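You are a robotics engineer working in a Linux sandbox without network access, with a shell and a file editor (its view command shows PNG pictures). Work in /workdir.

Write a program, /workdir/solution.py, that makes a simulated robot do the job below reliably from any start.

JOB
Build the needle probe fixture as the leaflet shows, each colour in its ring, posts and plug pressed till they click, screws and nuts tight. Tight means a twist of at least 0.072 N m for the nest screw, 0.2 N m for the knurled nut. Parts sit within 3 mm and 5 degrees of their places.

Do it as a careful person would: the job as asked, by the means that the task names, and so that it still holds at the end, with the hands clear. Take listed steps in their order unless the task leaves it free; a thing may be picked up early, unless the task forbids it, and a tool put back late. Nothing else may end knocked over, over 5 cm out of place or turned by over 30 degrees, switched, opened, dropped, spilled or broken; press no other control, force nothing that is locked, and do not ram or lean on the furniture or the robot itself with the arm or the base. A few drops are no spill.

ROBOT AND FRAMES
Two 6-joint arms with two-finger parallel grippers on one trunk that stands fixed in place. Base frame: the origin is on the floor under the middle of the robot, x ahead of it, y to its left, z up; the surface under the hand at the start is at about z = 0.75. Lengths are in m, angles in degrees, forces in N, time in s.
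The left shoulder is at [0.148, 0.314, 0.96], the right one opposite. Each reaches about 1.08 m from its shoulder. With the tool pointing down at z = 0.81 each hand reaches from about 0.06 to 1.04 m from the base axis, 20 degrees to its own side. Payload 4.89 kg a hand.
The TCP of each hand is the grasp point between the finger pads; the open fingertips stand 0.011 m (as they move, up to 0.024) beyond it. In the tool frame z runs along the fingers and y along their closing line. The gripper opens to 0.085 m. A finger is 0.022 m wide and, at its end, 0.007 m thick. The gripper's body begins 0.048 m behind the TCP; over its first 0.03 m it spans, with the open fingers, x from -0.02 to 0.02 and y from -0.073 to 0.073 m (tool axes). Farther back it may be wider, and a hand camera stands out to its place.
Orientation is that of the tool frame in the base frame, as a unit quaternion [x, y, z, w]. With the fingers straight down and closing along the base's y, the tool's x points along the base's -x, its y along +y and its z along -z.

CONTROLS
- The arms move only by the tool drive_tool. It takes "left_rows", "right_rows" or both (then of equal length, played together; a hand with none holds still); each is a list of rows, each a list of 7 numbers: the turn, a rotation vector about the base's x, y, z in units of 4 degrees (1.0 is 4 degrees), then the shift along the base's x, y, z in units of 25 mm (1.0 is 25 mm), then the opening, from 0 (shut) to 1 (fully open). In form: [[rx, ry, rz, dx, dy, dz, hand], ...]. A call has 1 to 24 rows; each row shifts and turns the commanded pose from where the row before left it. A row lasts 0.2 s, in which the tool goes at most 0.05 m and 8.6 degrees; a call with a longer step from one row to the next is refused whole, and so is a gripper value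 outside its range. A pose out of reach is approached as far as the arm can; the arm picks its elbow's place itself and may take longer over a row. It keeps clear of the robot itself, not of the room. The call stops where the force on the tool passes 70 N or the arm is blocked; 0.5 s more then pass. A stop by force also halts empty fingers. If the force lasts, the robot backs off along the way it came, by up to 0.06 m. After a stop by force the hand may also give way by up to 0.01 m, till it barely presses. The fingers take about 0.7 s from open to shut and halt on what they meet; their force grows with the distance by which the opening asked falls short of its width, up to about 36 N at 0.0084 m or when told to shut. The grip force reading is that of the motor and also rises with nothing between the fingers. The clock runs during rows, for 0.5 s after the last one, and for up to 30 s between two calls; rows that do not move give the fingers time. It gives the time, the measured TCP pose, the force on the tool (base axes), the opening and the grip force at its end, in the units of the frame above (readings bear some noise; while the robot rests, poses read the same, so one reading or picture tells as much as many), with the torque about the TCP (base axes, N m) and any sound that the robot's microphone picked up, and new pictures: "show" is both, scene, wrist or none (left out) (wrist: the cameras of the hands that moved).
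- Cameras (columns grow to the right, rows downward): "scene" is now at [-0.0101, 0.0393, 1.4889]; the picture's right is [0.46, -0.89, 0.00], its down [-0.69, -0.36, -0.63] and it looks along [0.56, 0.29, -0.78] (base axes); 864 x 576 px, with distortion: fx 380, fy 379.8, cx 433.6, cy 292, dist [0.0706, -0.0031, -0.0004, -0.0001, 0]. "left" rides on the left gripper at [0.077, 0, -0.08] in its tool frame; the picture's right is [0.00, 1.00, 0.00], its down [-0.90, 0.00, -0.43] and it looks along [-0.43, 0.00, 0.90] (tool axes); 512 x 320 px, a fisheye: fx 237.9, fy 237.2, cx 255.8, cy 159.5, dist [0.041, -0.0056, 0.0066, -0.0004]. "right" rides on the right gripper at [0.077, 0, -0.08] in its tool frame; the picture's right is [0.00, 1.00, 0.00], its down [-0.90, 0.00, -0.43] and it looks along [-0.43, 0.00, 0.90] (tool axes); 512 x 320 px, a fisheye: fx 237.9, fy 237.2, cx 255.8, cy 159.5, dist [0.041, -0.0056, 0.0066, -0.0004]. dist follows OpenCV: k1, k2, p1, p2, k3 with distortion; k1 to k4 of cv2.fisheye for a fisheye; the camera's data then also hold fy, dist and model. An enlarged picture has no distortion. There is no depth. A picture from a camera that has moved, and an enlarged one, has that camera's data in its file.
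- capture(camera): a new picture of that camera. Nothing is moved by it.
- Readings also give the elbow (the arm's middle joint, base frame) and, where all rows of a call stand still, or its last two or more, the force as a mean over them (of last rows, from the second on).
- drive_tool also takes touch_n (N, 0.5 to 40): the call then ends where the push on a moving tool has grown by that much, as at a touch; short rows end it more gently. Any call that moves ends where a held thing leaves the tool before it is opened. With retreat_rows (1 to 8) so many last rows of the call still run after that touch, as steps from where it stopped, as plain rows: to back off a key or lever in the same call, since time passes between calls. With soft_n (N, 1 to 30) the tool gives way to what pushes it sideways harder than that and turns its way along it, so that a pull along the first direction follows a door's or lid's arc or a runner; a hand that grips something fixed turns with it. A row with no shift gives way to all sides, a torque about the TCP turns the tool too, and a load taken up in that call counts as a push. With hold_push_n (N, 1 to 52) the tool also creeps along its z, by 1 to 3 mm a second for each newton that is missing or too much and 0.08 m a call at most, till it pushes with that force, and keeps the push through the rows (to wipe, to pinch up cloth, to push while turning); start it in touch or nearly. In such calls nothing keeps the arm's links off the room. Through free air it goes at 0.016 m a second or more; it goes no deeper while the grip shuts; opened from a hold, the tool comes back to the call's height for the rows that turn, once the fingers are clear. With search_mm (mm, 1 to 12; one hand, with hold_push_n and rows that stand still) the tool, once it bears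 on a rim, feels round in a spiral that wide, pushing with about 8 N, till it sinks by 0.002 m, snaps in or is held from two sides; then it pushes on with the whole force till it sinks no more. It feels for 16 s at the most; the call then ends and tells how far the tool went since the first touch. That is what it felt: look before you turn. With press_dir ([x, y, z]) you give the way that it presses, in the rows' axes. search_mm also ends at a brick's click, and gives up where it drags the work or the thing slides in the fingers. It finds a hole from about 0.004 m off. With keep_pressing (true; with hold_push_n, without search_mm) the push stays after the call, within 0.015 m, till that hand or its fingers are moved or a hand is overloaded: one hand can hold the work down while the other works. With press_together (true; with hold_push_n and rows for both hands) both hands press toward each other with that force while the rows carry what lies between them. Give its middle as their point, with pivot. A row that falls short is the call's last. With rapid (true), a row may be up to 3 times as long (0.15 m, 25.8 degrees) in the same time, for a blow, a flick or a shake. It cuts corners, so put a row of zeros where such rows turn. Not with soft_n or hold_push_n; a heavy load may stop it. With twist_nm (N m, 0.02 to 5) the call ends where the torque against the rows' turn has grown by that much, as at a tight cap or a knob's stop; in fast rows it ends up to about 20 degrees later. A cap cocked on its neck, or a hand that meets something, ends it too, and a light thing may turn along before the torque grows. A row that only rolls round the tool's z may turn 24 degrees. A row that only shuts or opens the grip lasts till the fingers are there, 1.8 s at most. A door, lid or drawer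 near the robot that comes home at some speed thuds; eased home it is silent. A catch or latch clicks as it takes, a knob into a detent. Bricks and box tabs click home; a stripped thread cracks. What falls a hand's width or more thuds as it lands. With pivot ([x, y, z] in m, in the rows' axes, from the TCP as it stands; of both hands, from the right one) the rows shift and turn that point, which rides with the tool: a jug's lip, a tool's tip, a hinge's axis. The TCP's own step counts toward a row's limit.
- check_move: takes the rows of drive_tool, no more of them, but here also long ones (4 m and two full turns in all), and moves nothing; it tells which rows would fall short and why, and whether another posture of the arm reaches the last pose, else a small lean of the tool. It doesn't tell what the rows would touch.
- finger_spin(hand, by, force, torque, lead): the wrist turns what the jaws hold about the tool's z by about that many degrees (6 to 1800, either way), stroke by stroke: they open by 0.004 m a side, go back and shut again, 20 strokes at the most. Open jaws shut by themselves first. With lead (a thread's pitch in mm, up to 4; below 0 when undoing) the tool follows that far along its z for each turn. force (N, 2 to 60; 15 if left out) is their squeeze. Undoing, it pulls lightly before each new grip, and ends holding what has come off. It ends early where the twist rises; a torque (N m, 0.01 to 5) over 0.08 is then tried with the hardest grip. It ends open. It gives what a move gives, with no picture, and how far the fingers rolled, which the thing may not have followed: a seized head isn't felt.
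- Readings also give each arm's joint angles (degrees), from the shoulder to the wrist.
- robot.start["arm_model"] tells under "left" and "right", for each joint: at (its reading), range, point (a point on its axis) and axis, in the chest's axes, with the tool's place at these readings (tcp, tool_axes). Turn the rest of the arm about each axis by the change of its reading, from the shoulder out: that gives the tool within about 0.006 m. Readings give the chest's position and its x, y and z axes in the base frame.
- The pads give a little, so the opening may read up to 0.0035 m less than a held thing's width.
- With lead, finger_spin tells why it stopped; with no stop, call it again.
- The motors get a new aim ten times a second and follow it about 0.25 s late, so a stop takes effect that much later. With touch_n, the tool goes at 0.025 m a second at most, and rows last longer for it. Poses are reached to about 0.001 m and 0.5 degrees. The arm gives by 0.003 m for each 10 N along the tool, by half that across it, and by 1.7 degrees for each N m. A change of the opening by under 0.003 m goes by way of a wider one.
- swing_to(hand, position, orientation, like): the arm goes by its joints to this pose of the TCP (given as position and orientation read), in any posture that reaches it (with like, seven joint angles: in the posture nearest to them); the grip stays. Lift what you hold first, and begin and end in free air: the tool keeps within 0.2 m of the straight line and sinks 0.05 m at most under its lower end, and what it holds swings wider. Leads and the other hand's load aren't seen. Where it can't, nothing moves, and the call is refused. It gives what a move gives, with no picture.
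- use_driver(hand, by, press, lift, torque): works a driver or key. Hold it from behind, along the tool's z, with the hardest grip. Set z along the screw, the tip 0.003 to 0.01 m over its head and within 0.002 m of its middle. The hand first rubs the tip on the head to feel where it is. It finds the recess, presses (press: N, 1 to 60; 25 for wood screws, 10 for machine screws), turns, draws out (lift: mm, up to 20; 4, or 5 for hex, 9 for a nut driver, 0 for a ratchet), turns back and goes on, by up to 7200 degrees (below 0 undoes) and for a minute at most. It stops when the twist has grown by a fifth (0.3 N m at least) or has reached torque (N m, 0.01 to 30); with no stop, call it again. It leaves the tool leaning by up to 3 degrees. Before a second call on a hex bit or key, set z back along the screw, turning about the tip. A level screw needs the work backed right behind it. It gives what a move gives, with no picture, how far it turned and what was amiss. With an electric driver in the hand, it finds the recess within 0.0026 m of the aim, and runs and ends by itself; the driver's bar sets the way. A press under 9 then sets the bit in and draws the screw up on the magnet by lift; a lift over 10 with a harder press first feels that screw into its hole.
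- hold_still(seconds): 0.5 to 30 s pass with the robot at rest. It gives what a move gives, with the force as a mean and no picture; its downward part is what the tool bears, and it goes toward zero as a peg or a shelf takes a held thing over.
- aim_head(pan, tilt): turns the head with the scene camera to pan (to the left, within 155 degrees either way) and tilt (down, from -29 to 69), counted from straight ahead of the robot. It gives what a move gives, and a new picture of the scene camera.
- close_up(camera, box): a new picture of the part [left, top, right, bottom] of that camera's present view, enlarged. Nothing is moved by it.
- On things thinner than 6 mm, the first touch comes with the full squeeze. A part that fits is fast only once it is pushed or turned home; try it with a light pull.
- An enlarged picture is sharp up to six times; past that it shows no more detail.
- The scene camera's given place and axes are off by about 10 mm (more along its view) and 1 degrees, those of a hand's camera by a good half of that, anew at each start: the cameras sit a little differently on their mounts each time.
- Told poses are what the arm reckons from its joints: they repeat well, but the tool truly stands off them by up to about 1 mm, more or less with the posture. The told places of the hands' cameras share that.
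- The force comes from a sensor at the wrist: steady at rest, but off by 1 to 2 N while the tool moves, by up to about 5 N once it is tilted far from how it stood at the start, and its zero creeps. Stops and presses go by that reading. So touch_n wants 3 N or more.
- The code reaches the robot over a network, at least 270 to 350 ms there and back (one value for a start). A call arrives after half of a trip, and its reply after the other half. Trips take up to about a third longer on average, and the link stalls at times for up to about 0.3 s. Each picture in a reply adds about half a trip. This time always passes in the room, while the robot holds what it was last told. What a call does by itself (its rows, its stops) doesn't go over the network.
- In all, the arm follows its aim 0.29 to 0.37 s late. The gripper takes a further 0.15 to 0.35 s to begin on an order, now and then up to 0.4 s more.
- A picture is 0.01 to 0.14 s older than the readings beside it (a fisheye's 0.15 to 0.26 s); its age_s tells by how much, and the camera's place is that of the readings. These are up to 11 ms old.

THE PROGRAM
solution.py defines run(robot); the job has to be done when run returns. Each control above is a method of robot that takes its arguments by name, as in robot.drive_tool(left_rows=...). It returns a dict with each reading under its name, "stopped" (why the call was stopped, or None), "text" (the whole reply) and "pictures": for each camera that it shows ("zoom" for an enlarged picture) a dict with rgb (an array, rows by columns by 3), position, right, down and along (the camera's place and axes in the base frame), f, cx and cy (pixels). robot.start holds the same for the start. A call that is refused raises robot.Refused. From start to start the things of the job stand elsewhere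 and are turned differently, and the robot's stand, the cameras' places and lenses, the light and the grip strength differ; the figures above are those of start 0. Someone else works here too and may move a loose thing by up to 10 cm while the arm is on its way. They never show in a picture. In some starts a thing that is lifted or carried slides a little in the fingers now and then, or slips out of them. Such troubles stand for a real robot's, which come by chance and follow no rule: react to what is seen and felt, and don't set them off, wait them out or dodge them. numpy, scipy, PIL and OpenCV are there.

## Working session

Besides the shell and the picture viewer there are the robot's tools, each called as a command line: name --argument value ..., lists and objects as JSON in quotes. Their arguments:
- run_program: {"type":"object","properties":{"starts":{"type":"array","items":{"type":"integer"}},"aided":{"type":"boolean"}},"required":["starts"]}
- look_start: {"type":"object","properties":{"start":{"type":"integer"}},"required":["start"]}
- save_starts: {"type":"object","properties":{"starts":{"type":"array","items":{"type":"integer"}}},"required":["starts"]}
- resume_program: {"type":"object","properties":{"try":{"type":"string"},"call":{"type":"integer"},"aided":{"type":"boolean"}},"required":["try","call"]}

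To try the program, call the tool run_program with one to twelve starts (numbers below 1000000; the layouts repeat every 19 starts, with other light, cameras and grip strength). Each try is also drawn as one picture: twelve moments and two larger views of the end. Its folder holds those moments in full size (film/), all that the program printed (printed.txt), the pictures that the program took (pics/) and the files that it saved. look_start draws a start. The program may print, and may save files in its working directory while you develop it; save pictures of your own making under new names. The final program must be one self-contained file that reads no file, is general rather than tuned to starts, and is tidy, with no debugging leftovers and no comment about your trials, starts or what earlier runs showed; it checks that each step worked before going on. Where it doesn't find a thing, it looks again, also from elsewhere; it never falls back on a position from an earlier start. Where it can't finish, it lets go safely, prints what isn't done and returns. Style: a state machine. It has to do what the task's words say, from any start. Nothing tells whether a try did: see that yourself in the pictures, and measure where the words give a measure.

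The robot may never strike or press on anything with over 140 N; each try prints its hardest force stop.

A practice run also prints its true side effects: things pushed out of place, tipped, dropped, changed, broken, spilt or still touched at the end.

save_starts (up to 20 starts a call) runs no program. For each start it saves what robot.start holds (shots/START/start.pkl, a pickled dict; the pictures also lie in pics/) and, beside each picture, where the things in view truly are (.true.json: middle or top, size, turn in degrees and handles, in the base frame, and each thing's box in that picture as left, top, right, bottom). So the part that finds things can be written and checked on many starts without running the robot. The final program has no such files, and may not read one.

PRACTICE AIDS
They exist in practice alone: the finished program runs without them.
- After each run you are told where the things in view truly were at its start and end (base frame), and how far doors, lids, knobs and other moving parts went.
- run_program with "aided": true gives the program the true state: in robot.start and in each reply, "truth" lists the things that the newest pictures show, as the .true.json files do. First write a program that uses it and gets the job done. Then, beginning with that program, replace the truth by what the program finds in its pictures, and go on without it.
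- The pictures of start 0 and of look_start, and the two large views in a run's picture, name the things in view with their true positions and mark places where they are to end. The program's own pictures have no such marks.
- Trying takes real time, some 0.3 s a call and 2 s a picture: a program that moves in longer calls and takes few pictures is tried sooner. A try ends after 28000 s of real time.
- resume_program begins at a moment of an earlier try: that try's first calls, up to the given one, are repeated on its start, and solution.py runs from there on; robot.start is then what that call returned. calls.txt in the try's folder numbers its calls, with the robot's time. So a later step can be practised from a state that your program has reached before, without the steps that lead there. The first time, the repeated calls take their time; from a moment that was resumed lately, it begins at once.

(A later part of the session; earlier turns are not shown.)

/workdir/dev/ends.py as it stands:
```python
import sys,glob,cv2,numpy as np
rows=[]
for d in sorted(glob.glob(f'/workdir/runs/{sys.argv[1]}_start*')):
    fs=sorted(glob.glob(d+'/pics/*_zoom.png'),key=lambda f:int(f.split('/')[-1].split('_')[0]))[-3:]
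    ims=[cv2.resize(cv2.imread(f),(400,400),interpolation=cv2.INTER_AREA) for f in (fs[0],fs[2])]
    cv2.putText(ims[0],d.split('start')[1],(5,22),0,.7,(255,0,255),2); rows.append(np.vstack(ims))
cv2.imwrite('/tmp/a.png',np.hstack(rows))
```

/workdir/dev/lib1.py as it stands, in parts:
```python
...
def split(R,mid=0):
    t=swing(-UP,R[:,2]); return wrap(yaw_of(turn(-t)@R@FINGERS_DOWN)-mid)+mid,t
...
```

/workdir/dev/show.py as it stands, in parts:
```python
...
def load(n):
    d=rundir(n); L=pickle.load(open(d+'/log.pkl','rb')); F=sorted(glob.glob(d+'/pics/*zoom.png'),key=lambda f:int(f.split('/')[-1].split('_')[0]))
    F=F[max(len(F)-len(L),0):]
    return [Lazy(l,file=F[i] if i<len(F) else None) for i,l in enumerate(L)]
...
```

View /tmp/a.png

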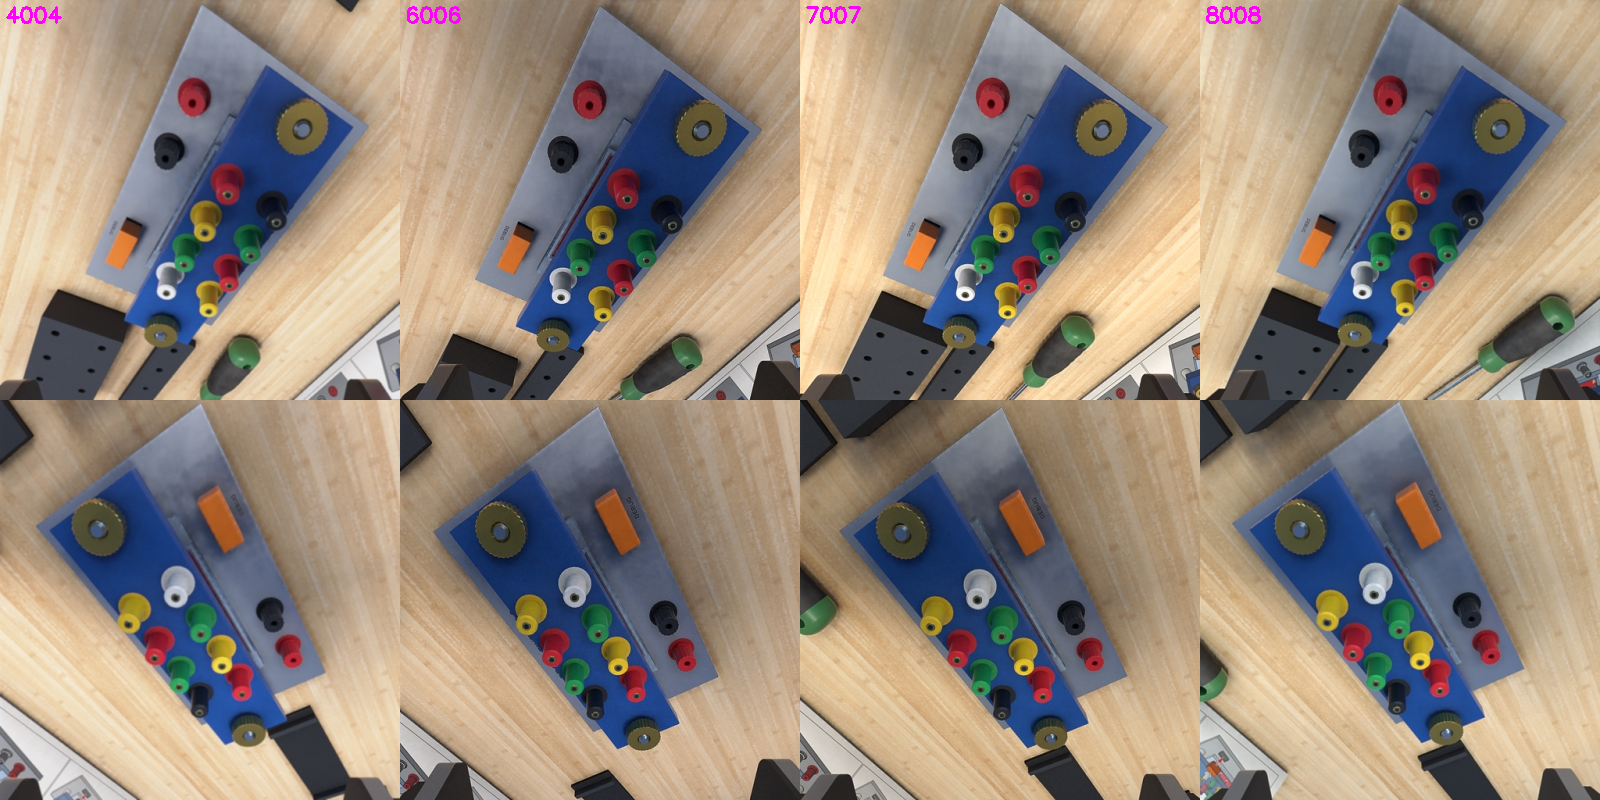

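run_program --starts '[9009,19005,38010,57017]'

```text
start 9009: the program ran to its end; ended at 1989 s after 572 calls; force stops 0; side effects: none; picture: runs/040_start9009/film.png
truly, at the start (base frame, m): board nest middle [0.625, 0.555, 0.756], turned -90.0 degrees; target board middle [0.528, 0.566, 0.758], turned -5.0 degrees; probe bridge middle [0.738, 0.554, 0.765], turned -43.0 degrees; red needle probe middle [0.652, 0.147, 0.783], turned -95.0 degrees; yellow needle probe middle [0.607, 0.115, 0.783], turned -95.0 degrees; green needle probe middle [0.646, 0.076, 0.783], turned -95.0 degrees; white needle probe middle [0.613, 0.187, 0.783], turned -95.0 degrees; black needle probe middle [0.605, 0.079, 0.783], turned -95.0 degrees; green needle probe middle [0.655, 0.183, 0.783], turned -95.0 degrees; red needle probe middle [0.61, 0.151, 0.783], turned -95.0 degrees; yellow needle probe middle [0.649, 0.112, 0.783], turned -95.0 degrees; spacer sleeve middle [0.82, 0.276, 0.765], turned 103.0 degrees; spacer sleeve middle [0.486, 0.426, 0.765], turned -167.0 degrees; knurled nut middle [0.557, 0.01, 0.757], turned -133.0 degrees; knurled nut middle [0.549, 0.318, 0.757], turned 160.0 degrees; red binding post middle [0.566, 0.401, 0.765], turned -16.0 degrees
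truly, at the end (base frame, m): board nest middle [0.678, 0.35, 0.769], turned -90.0 degrees; target board middle [0.678, 0.349, 0.779], turned -90.0 degrees; probe bridge middle [0.679, 0.35, 0.799], turned -90.0 degrees; red needle probe middle [0.662, 0.389, 0.8], turned -135.0 degrees; yellow needle probe middle [0.695, 0.311, 0.8], turned -165.0 degrees; green needle probe middle [0.662, 0.337, 0.8], turned -135.0 degrees; white needle probe middle [0.662, 0.311, 0.8], turned -135.0 degrees; black needle probe middle [0.694, 0.389, 0.8], turned -135.0 degrees; green needle probe middle [0.695, 0.363, 0.8], turned 150.0 degrees; red needle probe middle [0.695, 0.337, 0.8], turned 150.0 degrees; yellow needle probe middle [0.662, 0.363, 0.8], turned -90.0 degrees; spacer sleeve middle [0.679, 0.434, 0.778], turned 103.0 degrees; spacer sleeve middle [0.679, 0.265, 0.778], turned -167.0 degrees; knurled nut middle [0.678, 0.435, 0.812], turned -159.0 degrees; knurled nut middle [0.679, 0.265, 0.812], turned 135.0 degrees; red binding post middle [0.626, 0.411, 0.77], turned -45.0 degrees
Searching for the screw.
The fixture is built.

start 19005: the program ran to its end; ended at 1733 s after 493 calls; force stops 0; side effects: none; picture: runs/040_start19005/film.png
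truly, at the start (base frame, m): board nest middle [0.64, 0.62, 0.756], turned -156.0 degrees; target board middle [0.626, 0.501, 0.758], turned -162.0 degrees; probe bridge middle [0.757, 0.64, 0.765], turned -13.0 degrees; red needle probe middle [0.756, 0.188, 0.783], turned -90.0 degrees; yellow needle probe middle [0.714, 0.152, 0.783], turned -90.0 degrees; green needle probe middle [0.756, 0.116, 0.783], turned -90.0 degrees; white needle probe middle [0.715, 0.224, 0.783], turned -90.0 degrees; black needle probe middle [0.714, 0.116, 0.783], turned -90.0 degrees; green needle probe middle [0.757, 0.224, 0.783], turned -90.0 degrees; red needle probe middle [0.714, 0.188, 0.783], turned -90.0 degrees; yellow needle probe middle [0.756, 0.152, 0.783], turned -90.0 degrees; spacer sleeve middle [0.867, 0.518, 0.765], turned -163.0 degrees; spacer sleeve middle [0.572, 0.397, 0.765], turned -139.0 degrees; knurled nut middle [0.758, 0.026, 0.757], turned -118.0 degrees; knurled nut middle [0.572, 0.145, 0.757], turned 151.0 degrees; red binding post middle [0.802, 0.056, 0.765], turned 48.0 degrees
truly, at the end (base frame, m): board nest middle [0.78, 0.399, 0.769], turned 90.0 degrees; target board middle [0.781, 0.4, 0.779], turned -90.0 degrees; probe bridge middle [0.781, 0.4, 0.799], turned -90.0 degrees; red needle probe middle [0.764, 0.439, 0.8], turned -135.0 degrees; yellow needle probe middle [0.797, 0.362, 0.8], turned -165.0 degrees; green needle probe middle [0.765, 0.387, 0.8], turned -135.0 degrees; white needle probe middle [0.764, 0.361, 0.8], turned -135.0 degrees; black needle probe middle [0.796, 0.439, 0.8], turned -135.0 degrees; green needle probe middle [0.796, 0.413, 0.8], turned 150.0 degrees; red needle probe middle [0.796, 0.387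, 0.8], turned 150.0 degrees; yellow needle probe middle [0.764, 0.413, 0.8], turned 180.0 degrees; spacer sleeve middle [0.78, 0.315, 0.778], turned -163.0 degrees; spacer sleeve middle [0.781, 0.485, 0.778], turned -134.0 degrees; knurled nut middle [0.78, 0.315, 0.812], turned -146.0 degrees; knurled nut middle [0.78, 0.485, 0.812], turned 125.0 degrees; red binding post middle [0.728, 0.462, 0.77], turned 16.0 degrees
The fixture is built.

start 38010: the program ran to its end; ended at 1902 s after 540 calls; force stops 0; side effects: none; picture: runs/040_start38010/film.png
truly, at the start (base frame, m): board nest middle [0.479, 0.412, 0.756], turned 141.0 degrees; target board middle [0.52, 0.515, 0.758], turned -148.0 degrees; probe bridge middle [0.804, 0.661, 0.764], turned 24.0 degrees; red needle probe middle [0.643, 0.166, 0.783], turned -89.0 degrees; yellow needle probe middle [0.602, 0.129, 0.783], turned -89.0 degrees; green needle probe middle [0.644, 0.094, 0.783], turned -89.0 degrees; white needle probe middle [0.6, 0.201, 0.783], turned -89.0 degrees; black needle probe middle [0.602, 0.093, 0.783], turned -89.0 degrees; green needle probe middle [0.642, 0.202, 0.783], turned -89.0 degrees; red needle probe middle [0.601, 0.165, 0.783], turned -89.0 degrees; yellow needle probe middle [0.644, 0.13, 0.783], turned -89.0 degrees; spacer sleeve middle [0.816, 0.32, 0.765], turned 138.0 degrees; spacer sleeve middle [0.775, 0.346, 0.765], turned -151.0 degrees; nest screw middle [0.543, 0.263, 0.758], turned -20.0 degrees; knurled nut middle [0.764, -0.007, 0.757], turned -173.0 degrees; knurled nut middle [0.568, 0.014, 0.757], turned -147.0 degrees
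truly, at the end (base frame, m): board nest middle [0.68, 0.349, 0.769], turned -90.0 degrees; target board middle [0.679, 0.35, 0.779], turned -90.0 degrees; probe bridge middle [0.68, 0.349, 0.799], turned -90.0 degrees; red needle probe middle [0.664, 0.388, 0.8], turned -45.0 degrees; yellow needle probe middle [0.696, 0.311, 0.8], turned -165.0 degrees; green needle probe middle [0.664, 0.336, 0.8], turned -134.0 degrees; white needle probe middle [0.664, 0.31, 0.8], turned -135.0 degrees; black needle probe middle [0.696, 0.388, 0.8], turned -45.0 degrees; green needle probe middle [0.696, 0.363, 0.8], turned -119.0 degrees; red needle probe middle [0.696, 0.337, 0.8], turned -120.0 degrees; yellow needle probe middle [0.664, 0.362, 0.8], turned -90.0 degrees; spacer sleeve middle [0.68, 0.264, 0.778], turned -150.0 degrees; knurled nut middle [0.68, 0.264, 0.812], turned 164.0 degrees; knurled nut middle [0.679, 0.434, 0.812], turned -169.0 degrees; red binding post middle [0.627, 0.411, 0.77], turned -86.0 degrees; black binding post middle [0.628, 0.375, 0.77], turned 136.0 degrees
Searching for the screw.
The fixture is built.

start 57017: the program ran to its end; ended at 2069 s after 579 calls; force stops 0; side effects: none; picture: runs/040_start57017/film.png
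truly, at the start (base frame, m): board nest middle [0.538, 0.456, 0.756], turned -7.0 degrees; target board middle [0.587, 0.675, 0.758], turned 8.0 degrees; probe bridge middle [0.881, 0.642, 0.764], turned 24.0 degrees; red needle probe middle [0.701, 0.158, 0.783], turned -90.0 degrees; yellow needle probe middle [0.659, 0.122, 0.783], turned -90.0 degrees; green needle probe middle [0.701, 0.086, 0.783], turned -90.0 degrees; white needle probe middle [0.659, 0.194, 0.783], turned -90.0 degrees; black needle probe middle [0.659, 0.086, 0.783], turned -90.0 degrees; green needle probe middle [0.701, 0.194, 0.783], turned -90.0 degrees; red needle probe middle [0.659, 0.158, 0.783], turned -90.0 degrees; yellow needle probe middle [0.701, 0.122, 0.783], turned -90.0 degrees; spacer sleeve middle [0.623, 0.353, 0.765], turned -110.0 degrees; spacer sleeve middle [0.706, 0.545, 0.765], turned 32.0 degrees; knurled nut middle [0.565, 0.126, 0.757], turned 8.0 degrees; knurled nut middle [0.548, 0.315, 0.757], turned 92.0 degrees; red binding post middle [0.875, 0.356, 0.765], turned 57.0 degrees
truly, at the end (base frame, m): board nest middle [0.73, 0.35, 0.769], turned 90.0 degrees; target board middle [0.731, 0.35, 0.779], turned -90.0 degrees; probe bridge middle [0.73, 0.35, 0.799], turned -90.0 degrees; red needle probe middle [0.714, 0.388, 0.8], turned -135.0 degrees; yellow needle probe middle [0.746, 0.31, 0.8], turned 9.0 degrees; green needle probe middle [0.714, 0.337, 0.8], turned -135.0 degrees; white needle probe middle [0.714, 0.31, 0.8], turned -45.0 degrees; black needle probe middle [0.746, 0.388, 0.8], turned -135.0 degrees; green needle probe middle [0.746, 0.362, 0.8], turned -60.0 degrees; red needle probe middle [0.746, 0.337, 0.8], turned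 150.0 degrees; yellow needle probe middle [0.714, 0.362, 0.8], turned -90.0 degrees; spacer sleeve middle [0.73, 0.434, 0.778], turned -110.0 degrees; spacer sleeve middle [0.731, 0.264, 0.778], turned 32.0 degrees; knurled nut middle [0.73, 0.435, 0.812], turned -28.0 degrees; knurled nut middle [0.73, 0.265, 0.812], turned 65.0 degrees; red binding post middle [0.678, 0.411, 0.77], turned 15.0 degrees
Trouble with the black post: dropped.
Searching for the black post.
Trouble with the black post: dropped.
Searching for the black post.
Searching for the black post.
Searching for the black post.
Trouble with the red post: dropped.
Searching for the red post.
The fixture is built.
```

```bash
cd /workdir/dev; python3 ends.py 040; for s in 9009 19005 38010 57017; do grep -E "use_driver|finger_spin" ../runs/040_start$s/calls.txt | awk '{printf "%s:%s ", substr($4,1,1), $2}'; echo; done; ls ../runs/040_start38010/pics | head -4; cat ../runs/040_start38010/pics/$(ls ../runs/040_start38010/pics | grep zoom.json | head -1) | head -c 700
```

```text
u:541.9 u:595.9 u:619.2 u:703.7 u:722.4 u:852.8 u:913.1 u:931.3 f:1262.5 f:1327.7 f:1364.6 f:1474.5 f:1539.6 f:1576.9 
u:413.9 u:460.7 u:480.0 u:590.5 u:647.7 u:665.3 f:985.3 f:1049.0 f:1086.0 f:1209.8 f:1274.1 f:1309.5 
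u:456.9 u:516.9 u:534.3 u:643.9 u:699.6 u:768.4 u:835.6 u:853.5 f:1182.6 f:1245.5 f:1281.8 f:1392.2 f:1454.0 f:1489.1 
u:348.8 u:400.9 u:419.4 u:496.9 u:555.2 u:588.6 u:605.3 f:932.2 f:996.5 f:1033.0 f:1142.8 f:1207.3 f:1243.8 
000_left.json
000_left.png
000_right.json
000_right.png
{"position": [0.3662, 0.7452, 1.1285], "right": [0.0004, 1.0, 0.0024], "down": [0.7934, -0.0018, 0.6087], "along": [0.6087, 0.0016, -0.7934], "f": 471.5, "cx": 258.1, "cy": 369.6, "age_s": 0.209}
```

View /tmp/a.png

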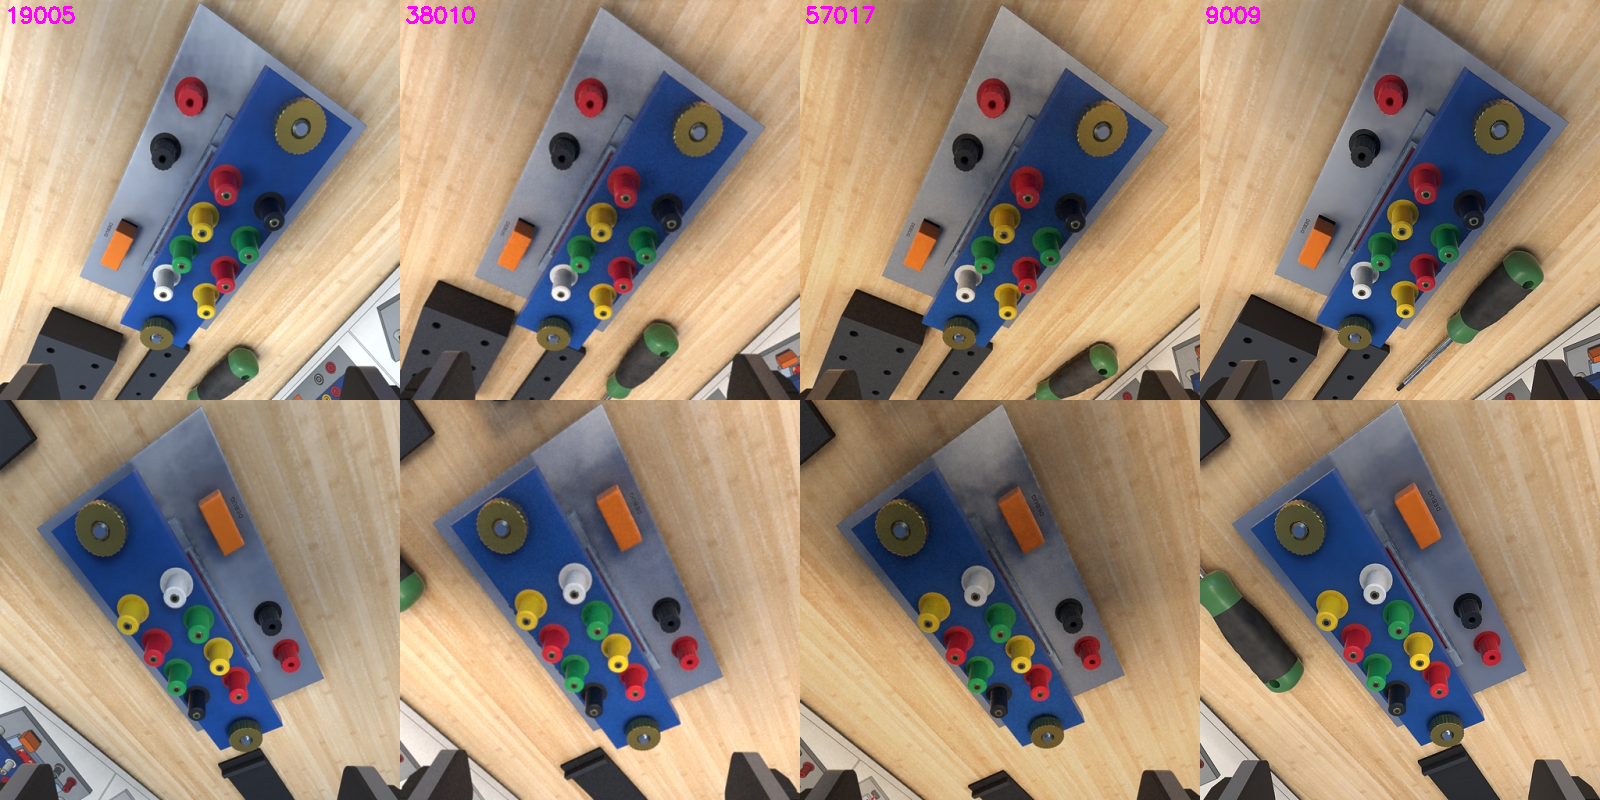

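```bash
cd /workdir/dev; cat > mid.py <<'E'
import sys,glob,cv2,json,numpy as np
ims=[]
for d in sorted(d for a in sys.argv[1:] for d in glob.glob(f'/workdir/runs/{a}_start*')):
    fs=sorted(glob.glob(d+'/pics/*_zoom.png'),key=lambda f:int(f.split('/')[-1].split('_')[0]))
    calls=[l.split() for l in open(d+'/calls.txt')]
    n=lambda i: sum(c[3]=='close_up' for c in calls[:i])
    a=n(max(i for i,c in enumerate(calls) if c[3]=='use_driver')); b=n(min(i for i,c in enumerate(calls) if c[3]=='finger_spin'))
    print(d,len(fs),n(len(calls)),a,b)
    if '38010' in d:
        for i in range(a,b):
            im=cv2.resize(cv2.imread(fs[i]),(256,256),interpolation=cv2.INTER_AREA); cv2.putText(im,str(i),(5,22),0,.7,(255,0,255),2); ims.append(im)
ims+= [ims[0]*0]*(-len(ims)%6)
cv2.imwrite('/tmp/a.png',np.vstack([np.hstack(ims[i:i+6]) for i in range(0,len(ims),6)]))
E
python3 mid.py 038 039 040
```

```text
/workdir/runs/038_start1001 129 129 37 60
/workdir/runs/038_start2002 116 116 34 63
/workdir/runs/038_start3003 111 111 35 58
/workdir/runs/038_start323 118 118 34 65
/workdir/runs/039_start4004 181 181 67 115
/workdir/runs/039_start6006 115 115 38 62
/workdir/runs/039_start7007 135 135 54 78
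/workdir/runs/039_start8008 138 138 48 85
/workdir/runs/040_start19005 117 117 39 62
/workdir/runs/040_start38010 130 130 50 75
/workdir/runs/040_start57017 142 142 33 57
/workdir/runs/040_start9009 133 133 56 80
```

View /tmp/a.png

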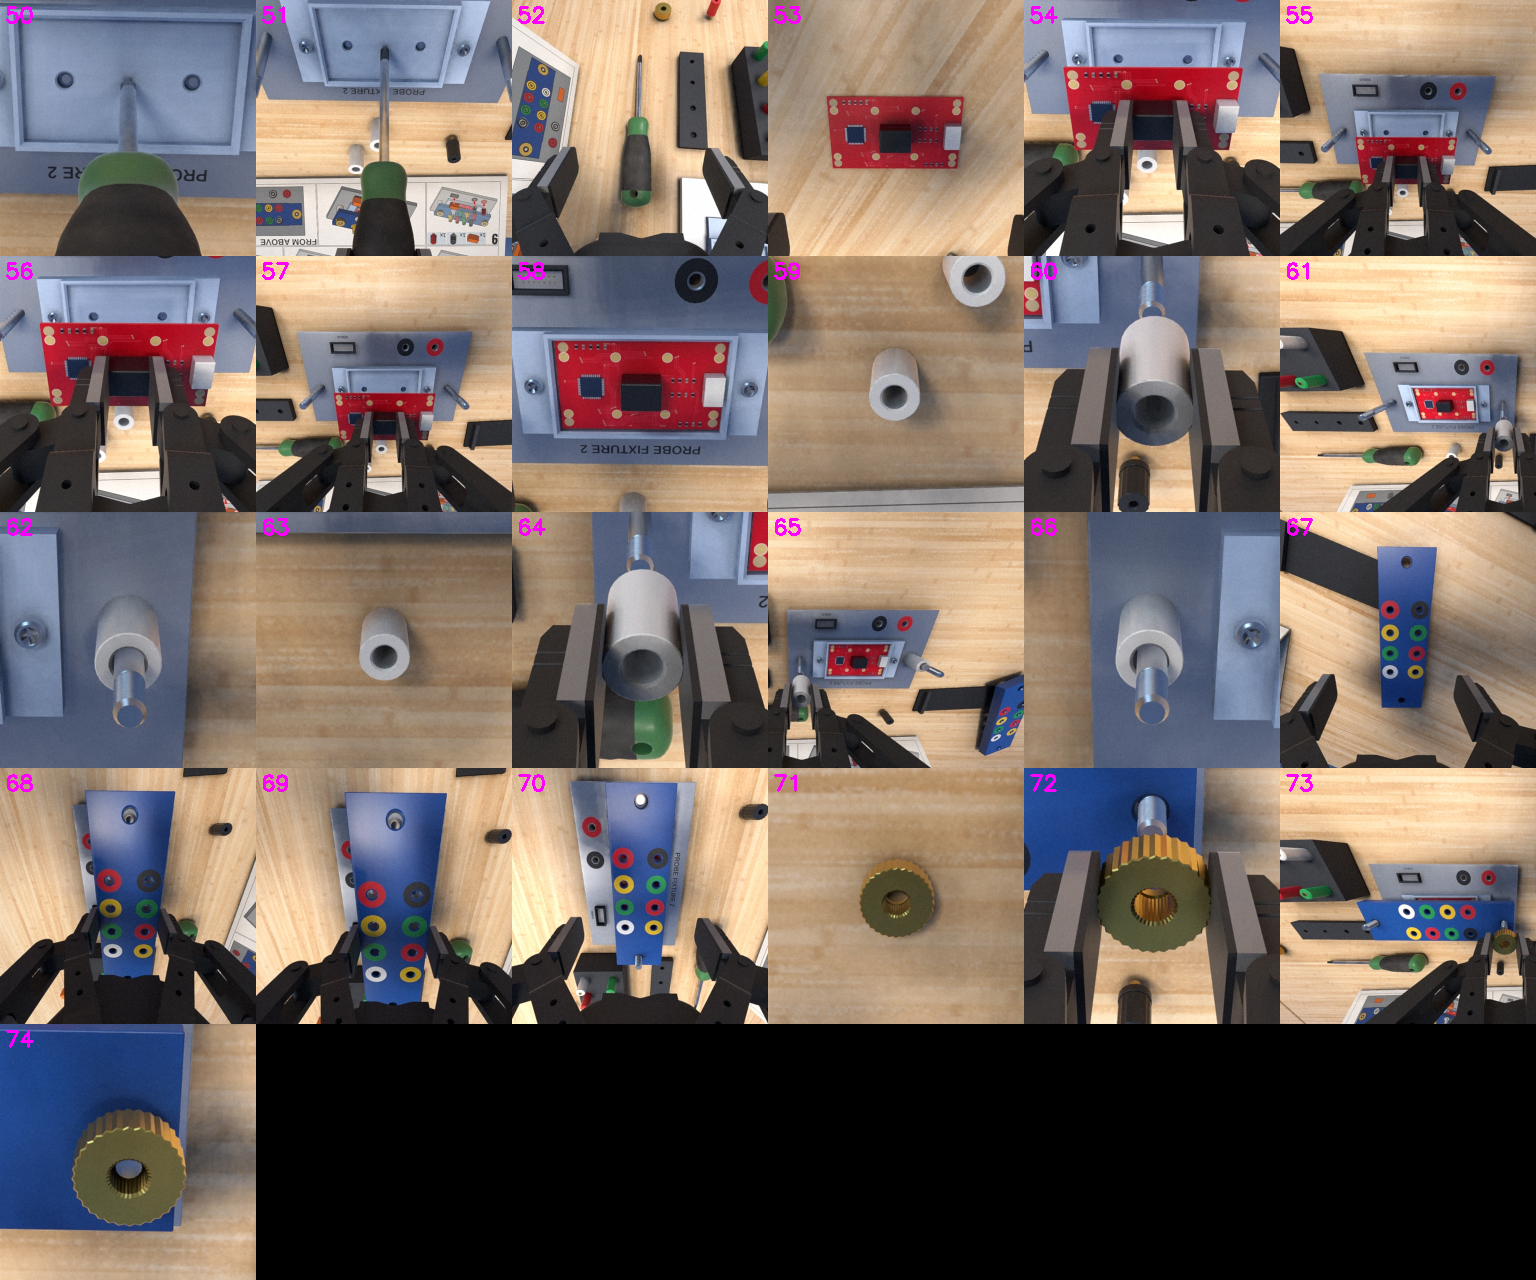

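```bash
cd /workdir/dev; cat > mid.py <<'E'
import sys,glob,cv2,json,numpy as np
ims=[]; key=lambda f:int(f.split('/')[-1].split('_')[0])
ref=sorted(glob.glob('/workdir/runs/040_start38010/pics/*_zoom.png'),key=key)[58]
def feat(f):
    h=cv2.cvtColor(cv2.imread(f),cv2.COLOR_BGR2HSV).astype(int)
    return np.array([(((h[...,0]<8)|(h[...,0]>165))&(h[...,1]>130)).mean()*3,(h[...,2]<70).mean()*2,json.load(open(f[:-3]+'json'))['f']/2000])
r=feat(ref)
for d in sorted(d for a in sys.argv[1:] for d in glob.glob(f'/workdir/runs/{a}_start*')):
    fs=sorted(glob.glob(d+'/pics/*_zoom.png'),key=key)
    calls=[l.split() for l in open(d+'/calls.txt')]
    n=lambda i: sum(c[3]=='close_up' for c in calls[:i])
    a=n(max(i for i,c in enumerate(calls) if c[3]=='use_driver')); b=n(min(i for i,c in enumerate(calls) if c[3]=='finger_spin'))
    f=min(fs[a:b],key=lambda f:np.abs(feat(f)-r).sum())
    im=cv2.resize(cv2.imread(f),(384,384),interpolation=cv2.INTER_AREA); cv2.putText(im,d.split('start')[1],(5,22),0,.7,(255,0,255),2); ims.append(im)
cv2.imwrite('/tmp/a.png',np.vstack([np.hstack(ims[i:i+4]) for i in range(0,len(ims),4)]))
E
python3 mid.py 038 039 040
```

```text
(no output)
```

View /tmp/a.png

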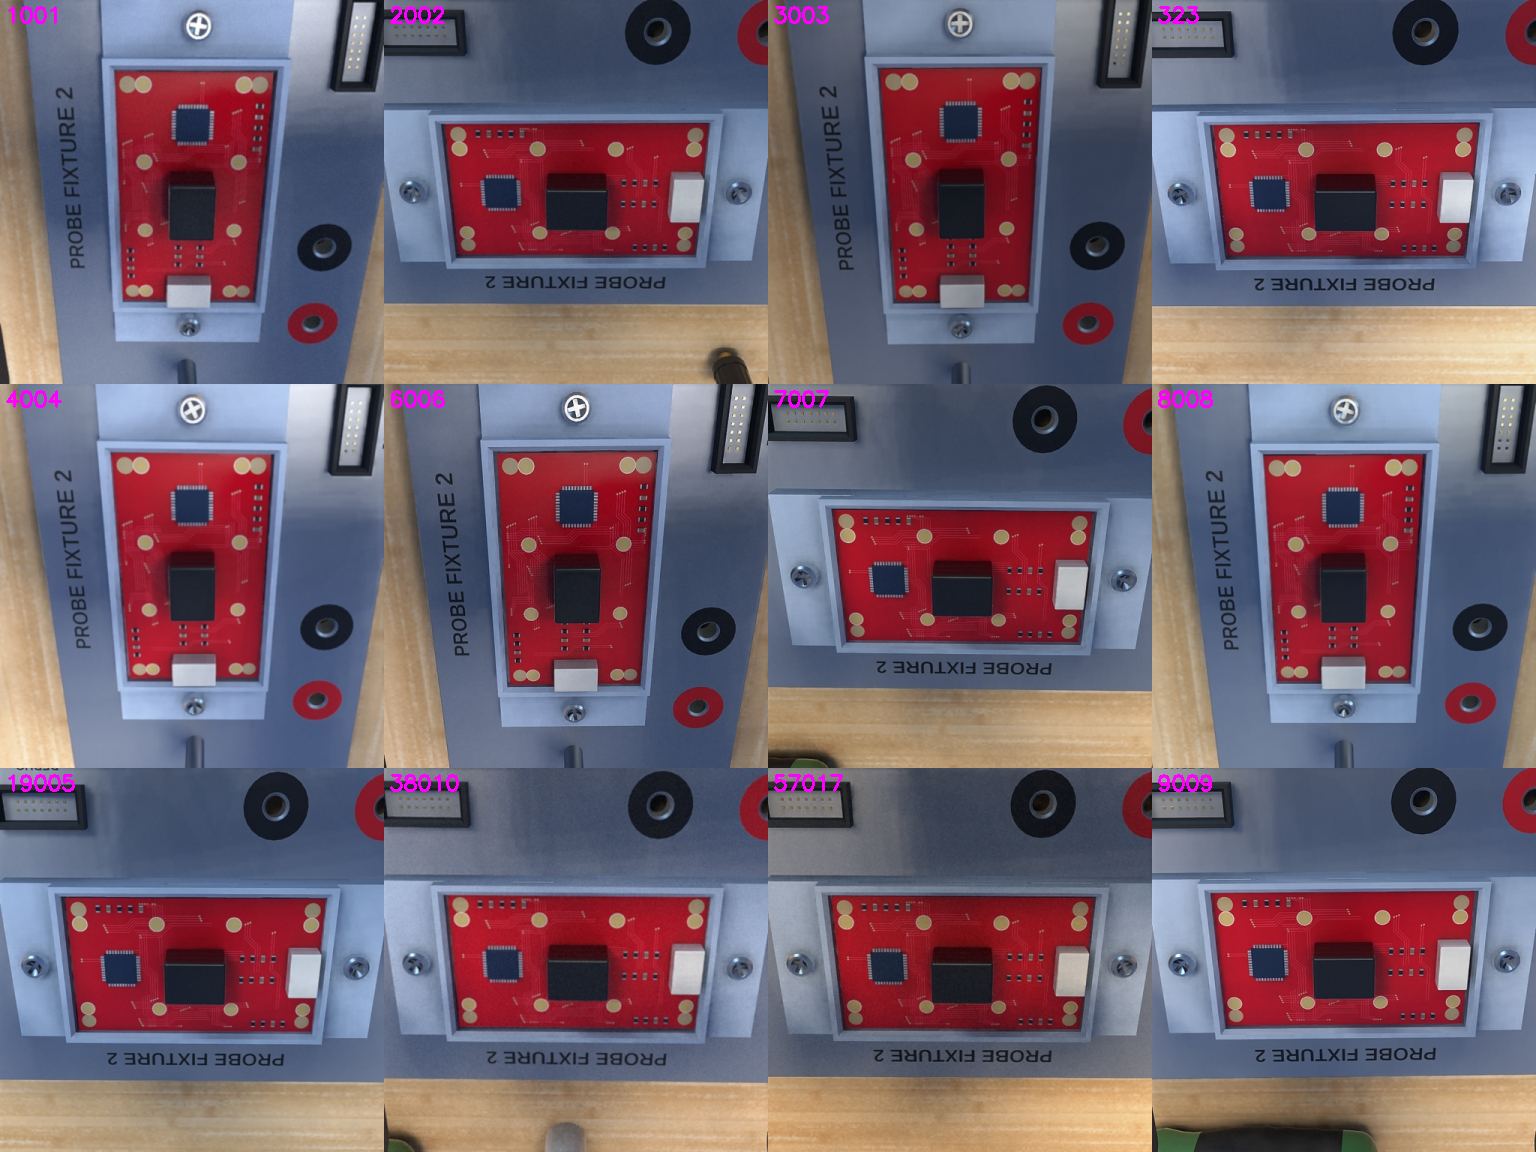

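run_program --starts '[76006,95011,114018,133004]'

```text
start 76006: the program ran to its end; ended at 1794 s after 491 calls; force stops 0; side effects: none; picture: runs/041_start76006/film.png
truly, at the start (base frame, m): board nest middle [0.516, 0.638, 0.756], turned 99.0 degrees; target board middle [0.802, 0.641, 0.765], turned -162.0 degrees; probe bridge middle [0.507, 0.606, 0.769], turned -66.0 degrees; red needle probe middle [0.702, 0.179, 0.783], turned -109.0 degrees; yellow needle probe middle [0.65, 0.159, 0.783], turned -109.0 degrees; green needle probe middle [0.678, 0.111, 0.783], turned -109.0 degrees; white needle probe middle [0.674, 0.227, 0.783], turned -109.0 degrees; black needle probe middle [0.638, 0.125, 0.783], turned -109.0 degrees; green needle probe middle [0.714, 0.213, 0.783], turned -109.0 degrees; red needle probe middle [0.662, 0.193, 0.783], turned -109.0 degrees; yellow needle probe middle [0.69, 0.145, 0.783], turned -109.0 degrees; spacer sleeve middle [0.625, 0.512, 0.765], turned 8.0 degrees; spacer sleeve middle [0.674, 0.545, 0.765], turned -34.0 degrees; nest screw middle [0.581, 0.146, 0.758], turned -140.0 degrees; knurled nut middle [0.541, 0.108, 0.757], turned -132.0 degrees; knurled nut middle [0.891, 0.057, 0.757], turned -154.0 degrees
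truly, at the end (base frame, m): board nest middle [0.73, 0.399, 0.769], turned 90.0 degrees; target board middle [0.73, 0.399, 0.779], turned -90.0 degrees; probe bridge middle [0.73, 0.4, 0.799], turned -91.0 degrees; red needle probe middle [0.714, 0.439, 0.8], turned -136.0 degrees; yellow needle probe middle [0.746, 0.361, 0.8], turned -30.0 degrees; green needle probe middle [0.714, 0.387, 0.8], turned -60.0 degrees; white needle probe middle [0.714, 0.361, 0.8], turned -61.0 degrees; black needle probe middle [0.747, 0.438, 0.8], turned -135.0 degrees; green needle probe middle [0.746, 0.412, 0.8], turned -60.0 degrees; red needle probe middle [0.746, 0.386, 0.8], turned -60.0 degrees; yellow needle probe middle [0.714, 0.413, 0.8], turned -90.0 degrees; spacer sleeve middle [0.73, 0.314, 0.778], turned 6.0 degrees; spacer sleeve middle [0.731, 0.484, 0.778], turned -35.0 degrees; nest screw middle [0.73, 0.343, 0.767], turned 86.0 degrees; knurled nut middle [0.73, 0.484, 0.812], turned -156.0 degrees; knurled nut middle [0.729, 0.314, 0.812], turned -174.0 degrees
Searching for the nest.
The fixture is built.

start 95011: the program ran to its end; ended at 1654 s after 456 calls; force stops 0; side effects: none; picture: runs/041_start95011/film.png
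truly, at the start (base frame, m): board nest middle [0.601, 0.551, 0.756], turned -67.0 degrees; target board middle [0.53, 0.758, 0.769], turned 157.0 degrees; probe bridge middle [0.846, 0.63, 0.756], turned 152.0 degrees; red needle probe middle [0.641, 0.14, 0.783], turned -99.0 degrees; yellow needle probe middle [0.594, 0.111, 0.783], turned -99.0 degrees; green needle probe middle [0.629, 0.069, 0.783], turned -99.0 degrees; white needle probe middle [0.605, 0.183, 0.783], turned -99.0 degrees; black needle probe middle [0.588, 0.076, 0.783], turned -99.0 degrees; green needle probe middle [0.647, 0.176, 0.783], turned -99.0 degrees; red needle probe middle [0.599, 0.147, 0.783], turned -99.0 degrees; yellow needle probe middle [0.635, 0.105, 0.783], turned -99.0 degrees; spacer sleeve middle [0.496, 0.509, 0.765], turned 26.0 degrees; spacer sleeve middle [0.801, 0.447, 0.765], turned -68.0 degrees; knurled nut middle [0.532, 0.042, 0.757], turned 115.0 degrees; knurled nut middle [0.622, -0.012, 0.757], turned -41.0 degrees; red binding post middle [0.565, 0.282, 0.765], turned 87.0 degrees
truly, at the end (base frame, m): board nest middle [0.679, 0.35, 0.769], turned 90.0 degrees; target board middle [0.679, 0.35, 0.779], turned -90.0 degrees; probe bridge middle [0.679, 0.35, 0.799], turned -90.0 degrees; red needle probe middle [0.664, 0.389, 0.8], turned -135.0 degrees; yellow needle probe middle [0.696, 0.311, 0.8], turned -30.0 degrees; green needle probe middle [0.664, 0.337, 0.8], turned -60.0 degrees; white needle probe middle [0.663, 0.311, 0.8], turned -60.0 degrees; black needle probe middle [0.695, 0.389, 0.8], turned -135.0 degrees; green needle probe middle [0.696, 0.363, 0.8], turned -60.0 degrees; red needle probe middle [0.695, 0.337, 0.8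], turned -60.0 degrees; yellow needle probe middle [0.664, 0.363, 0.8], turned -90.0 degrees; spacer sleeve middle [0.679, 0.264, 0.778], turned 26.0 degrees; spacer sleeve middle [0.68, 0.435, 0.778], turned -68.0 degrees; knurled nut middle [0.68, 0.435, 0.812], turned 90.0 degrees; knurled nut middle [0.679, 0.265, 0.812], turned -70.0 degrees; red binding post middle [0.628, 0.412, 0.77], turned 59.0 degrees
The fixture is built.

start 114018: the program ran to its end; ended at 1805 s after 509 calls; force stops 0; side effects: none; picture: runs/041_start114018/film.png
truly, at the start (base frame, m): board nest middle [0.464, 0.456, 0.756], turned -38.0 degrees; target board middle [0.446, 0.582, 0.758], turned -21.0 degrees; probe bridge middle [0.797, 0.657, 0.764], turned 163.0 degrees; red needle probe middle [0.653, 0.17, 0.783], turned -89.0 degrees; yellow needle probe middle [0.612, 0.133, 0.783], turned -89.0 degrees; green needle probe middle [0.654, 0.098, 0.783], turned -89.0 degrees; white needle probe middle [0.61, 0.205, 0.783], turned -89.0 degrees; black needle probe middle [0.612, 0.097, 0.783], turned -89.0 degrees; green needle probe middle [0.652, 0.206, 0.783], turned -89.0 degrees; red needle probe middle [0.611, 0.169, 0.783], turned -89.0 degrees; yellow needle probe middle [0.654, 0.134, 0.783], turned -89.0 degrees; spacer sleeve middle [0.837, 0.361, 0.765], turned -25.0 degrees; spacer sleeve middle [0.712, 0.794, 0.765], turned 23.0 degrees; knurled nut middle [0.595, -0.028, 0.757], turned 180.0 degrees; knurled nut middle [0.489, 0.016, 0.757], turned 12.0 degrees; red binding post middle [0.711, -0.002, 0.765], turned 65.0 degrees
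truly, at the end (base frame, m): board nest middle [0.68, 0.349, 0.769], turned -90.0 degrees; target board middle [0.68, 0.35, 0.779], turned -90.0 degrees; probe bridge middle [0.68, 0.35, 0.799], turned -90.0 degrees; red needle probe middle [0.663, 0.389, 0.8], turned -45.0 degrees; yellow needle probe middle [0.696, 0.311, 0.8], turned -15.0 degrees; green needle probe middle [0.663, 0.337, 0.8], turned -45.0 degrees; white needle probe middle [0.664, 0.311, 0.8], turned -45.0 degrees; black needle probe middle [0.696, 0.389, 0.8], turned -45.0 degrees; green needle probe middle [0.696, 0.363, 0.8], turned 30.0 degrees; red needle probe middle [0.696, 0.337, 0.8], turned 30.0 degrees; yellow needle probe middle [0.663, 0.363, 0.8], turned 0.0 degrees; spacer sleeve middle [0.68, 0.264, 0.778], turned -25.0 degrees; spacer sleeve middle [0.68, 0.435, 0.778], turned 24.0 degrees; knurled nut middle [0.679, 0.265, 0.812], turned 160.0 degrees; knurled nut middle [0.68, 0.435, 0.812], turned -7.0 degrees; red binding post middle [0.628, 0.412, 0.77], turned 35.0 degrees
Searching for the plug.
The fixture is built.

start 133004: the program ran to its end; ended at 1676 s after 498 calls; force stops 0; side effects: none; picture: runs/041_start133004/film.png
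truly, at the start (base frame, m): board nest middle [0.559, 0.613, 0.756], turned 157.0 degrees; target board middle [0.645, 0.454, 0.758], turned -98.0 degrees; probe bridge middle [0.855, 0.762, 0.756], turned -73.0 degrees; red needle probe middle [0.731, 0.115, 0.783], turned -80.0 degrees; yellow needle probe middle [0.696, 0.072, 0.783], turned -80.0 degrees; green needle probe middle [0.743, 0.044, 0.783], turned -80.0 degrees; white needle probe middle [0.683, 0.143, 0.783], turned -80.0 degrees; black needle probe middle [0.702, 0.037, 0.783], turned -80.0 degrees; green needle probe middle [0.724, 0.151, 0.783], turned -80.0 degrees; red needle probe middle [0.689, 0.108, 0.783], turned -80.0 degrees; yellow needle probe middle [0.737, 0.08, 0.783], turned -80.0 degrees; spacer sleeve middle [0.884, 0.626, 0.765], turned 37.0 degrees; spacer sleeve middle [0.881, 0.416, 0.765], turned 88.0 degrees; nest screw middle [0.637, 0.353, 0.758], turned -102.0 degrees; knurled nut middle [0.585, 0.25, 0.757], turned -100.0 degrees; knurled nut middle [0.563, -0.062, 0.757], turned 1.0 degrees
truly, at the end (base frame, m): board nest middle [0.78, 0.349, 0.769], turned 89.0 degrees; target board middle [0.78, 0.349, 0.779], turned -90.0 degrees; probe bridge middle [0.78, 0.349, 0.799], turned -90.0 degrees; red needle probe middle [0.764, 0.388, 0.8], turned -45.0 degrees; yellow needle probe middle [0.796, 0.311, 0.8], turned -150.0 degrees; green needle probe middle [0.764, 0.336, 0.8], turned -120.0 degrees; white needle probe middle [0.764, 0.31, 0.8], turned -30.0 degrees; black needle probe middle [0.796, 0.388, 0.8], turned -45.0 degrees; green needle probe middle [0.796, 0.362, 0.8], turned 30.0 degrees; red needle probe middle [0.796, 0.336, 0.8], turned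 31.0 degrees; yellow needle probe middle [0.764, 0.362, 0.8], turned 0.0 degrees; spacer sleeve middle [0.78, 0.264, 0.778], turned 46.0 degrees; spacer sleeve middle [0.78, 0.434, 0.778], turned 89.0 degrees; knurled nut middle [0.78, 0.264, 0.812], turned -115.0 degrees; knurled nut middle [0.78, 0.434, 0.812], turned -26.0 degrees; red binding post middle [0.728, 0.411, 0.77], turned 58.0 degrees
The fixture is built.
```

```bash
cd /workdir/dev; python3 mid.py 041; cp /tmp/a.png /tmp/b.png; python3 ends.py 041; python3 -c "
import cv2,numpy as np
a=cv2.imread('/tmp/a.png'); b=cv2.resize(cv2.imread('/tmp/b.png'),(1600,400)); cv2.imwrite('/tmp/a.png',np.vstack([a,b]))"
cd ..; cmp solution.py runs/041_start76006/solution.py && cmp solution.py runs/038_start323/solution.py && echo same; grep -n "#" solution.py; grep -nE "open\(|pickle|truth|print\(" solution.py; for d in runs/03[89]_* runs/04[01]_*; do echo $d drops $(grep -c dropped $d/printed.txt) other $(grep -cE "blocked|refused" $d/printed.txt) searches $(grep -c Searching $d/printed.txt); done
```

```text
same
22:# ---------------------------------------------------------------- geometry
103:# ---------------------------------------------------------------- shapes
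259:# ---------------------------------------------------------------- the gripper
351:# ---------------------------------------------------------------- the kit
552:# ---------------------------------------------------------------- vision
559:# A way in which a part may have moved between the pads: the freedom of its fit, the angles and
560:# the shifts (level, up) that the fit starts from, by how much it has to be the better one, and
561:# whether the part stands on its foot.
942:# ---------------------------------------------------------------- the arm
1091:            self.open_to(width - tolerance - 3.5)  # no farther yet: empty fingers reach down as they shut
1138:# ---------------------------------------------------------------- the bench
1146:SPARE_OPENINGS = ((3.5, 6), (7, 2), (14, 0))  # how much wider than a part the fingers come down, at what cost
1470:# ---------------------------------------------------------------- the job
1472:# 'place' is the part's pose on the base. It meets the fixture 'entry' above that place, may be let go
1473:# 'short' of it (a nut is turned from there), and 'clicks' if it has to be pressed home. The
1474:# screwdriver's step is to tighten the screws; at its place it is brought in line with the hand.
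1493:PAD_SPRING = 0.6  # degrees by which a swivelled handle springs back
1494:HANDLE_END = 183  # a screwdriver that is held farther than this from its tip is taken anew
1577:    # ---- getting to know the bench
1665:    # ---- finding a part
1751:    # ---- moving a part
1759:        tolerance = 4.4 if self.thing.kind is DRIVER else 2.5  # its handle isn't quite round
1898:    # ---- working the screwdriver
1970:    # ---- fastening and checking
1545:                print(f"Trouble with the {self.step.kind.name}: {type(trouble).__name__.lower()}.")
1555:                print(f"The arm could not {action.__name__.replace('_', ' ')}.")
1559:        print("Not done: " + left if left else "The fixture is built.")
1696:        print(f"Searching for the {kind.name}.")
runs/038_start1001 drops 1 other 0 searches 1
runs/038_start2002 drops 0 other 0 searches 1
runs/038_start3003 drops 0 other 0 searches 0
runs/038_start323 drops 0 other 0 searches 1
runs/039_start4004 drops 3 other 0 searches 6
runs/039_start6006 drops 0 other 0 searches 0
runs/039_start7007 drops 0 other 0 searches 1
runs/039_start8008 drops 3 other 0 searches 4
runs/040_start19005 drops 0 other 0 searches 0
runs/040_start38010 drops 0 other 0 searches 1
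runs/040_start57017 drops 3 other 0 searches 5
runs/040_start9009 drops 0 other 0 searches 1
runs/041_start114018 drops 0 other 0 searches 1
runs/041_start133004 drops 0 other 0 searches 0
runs/041_start76006 drops 0 other 0 searches 1
runs/041_start95011 drops 0 other 0 searches 0
```

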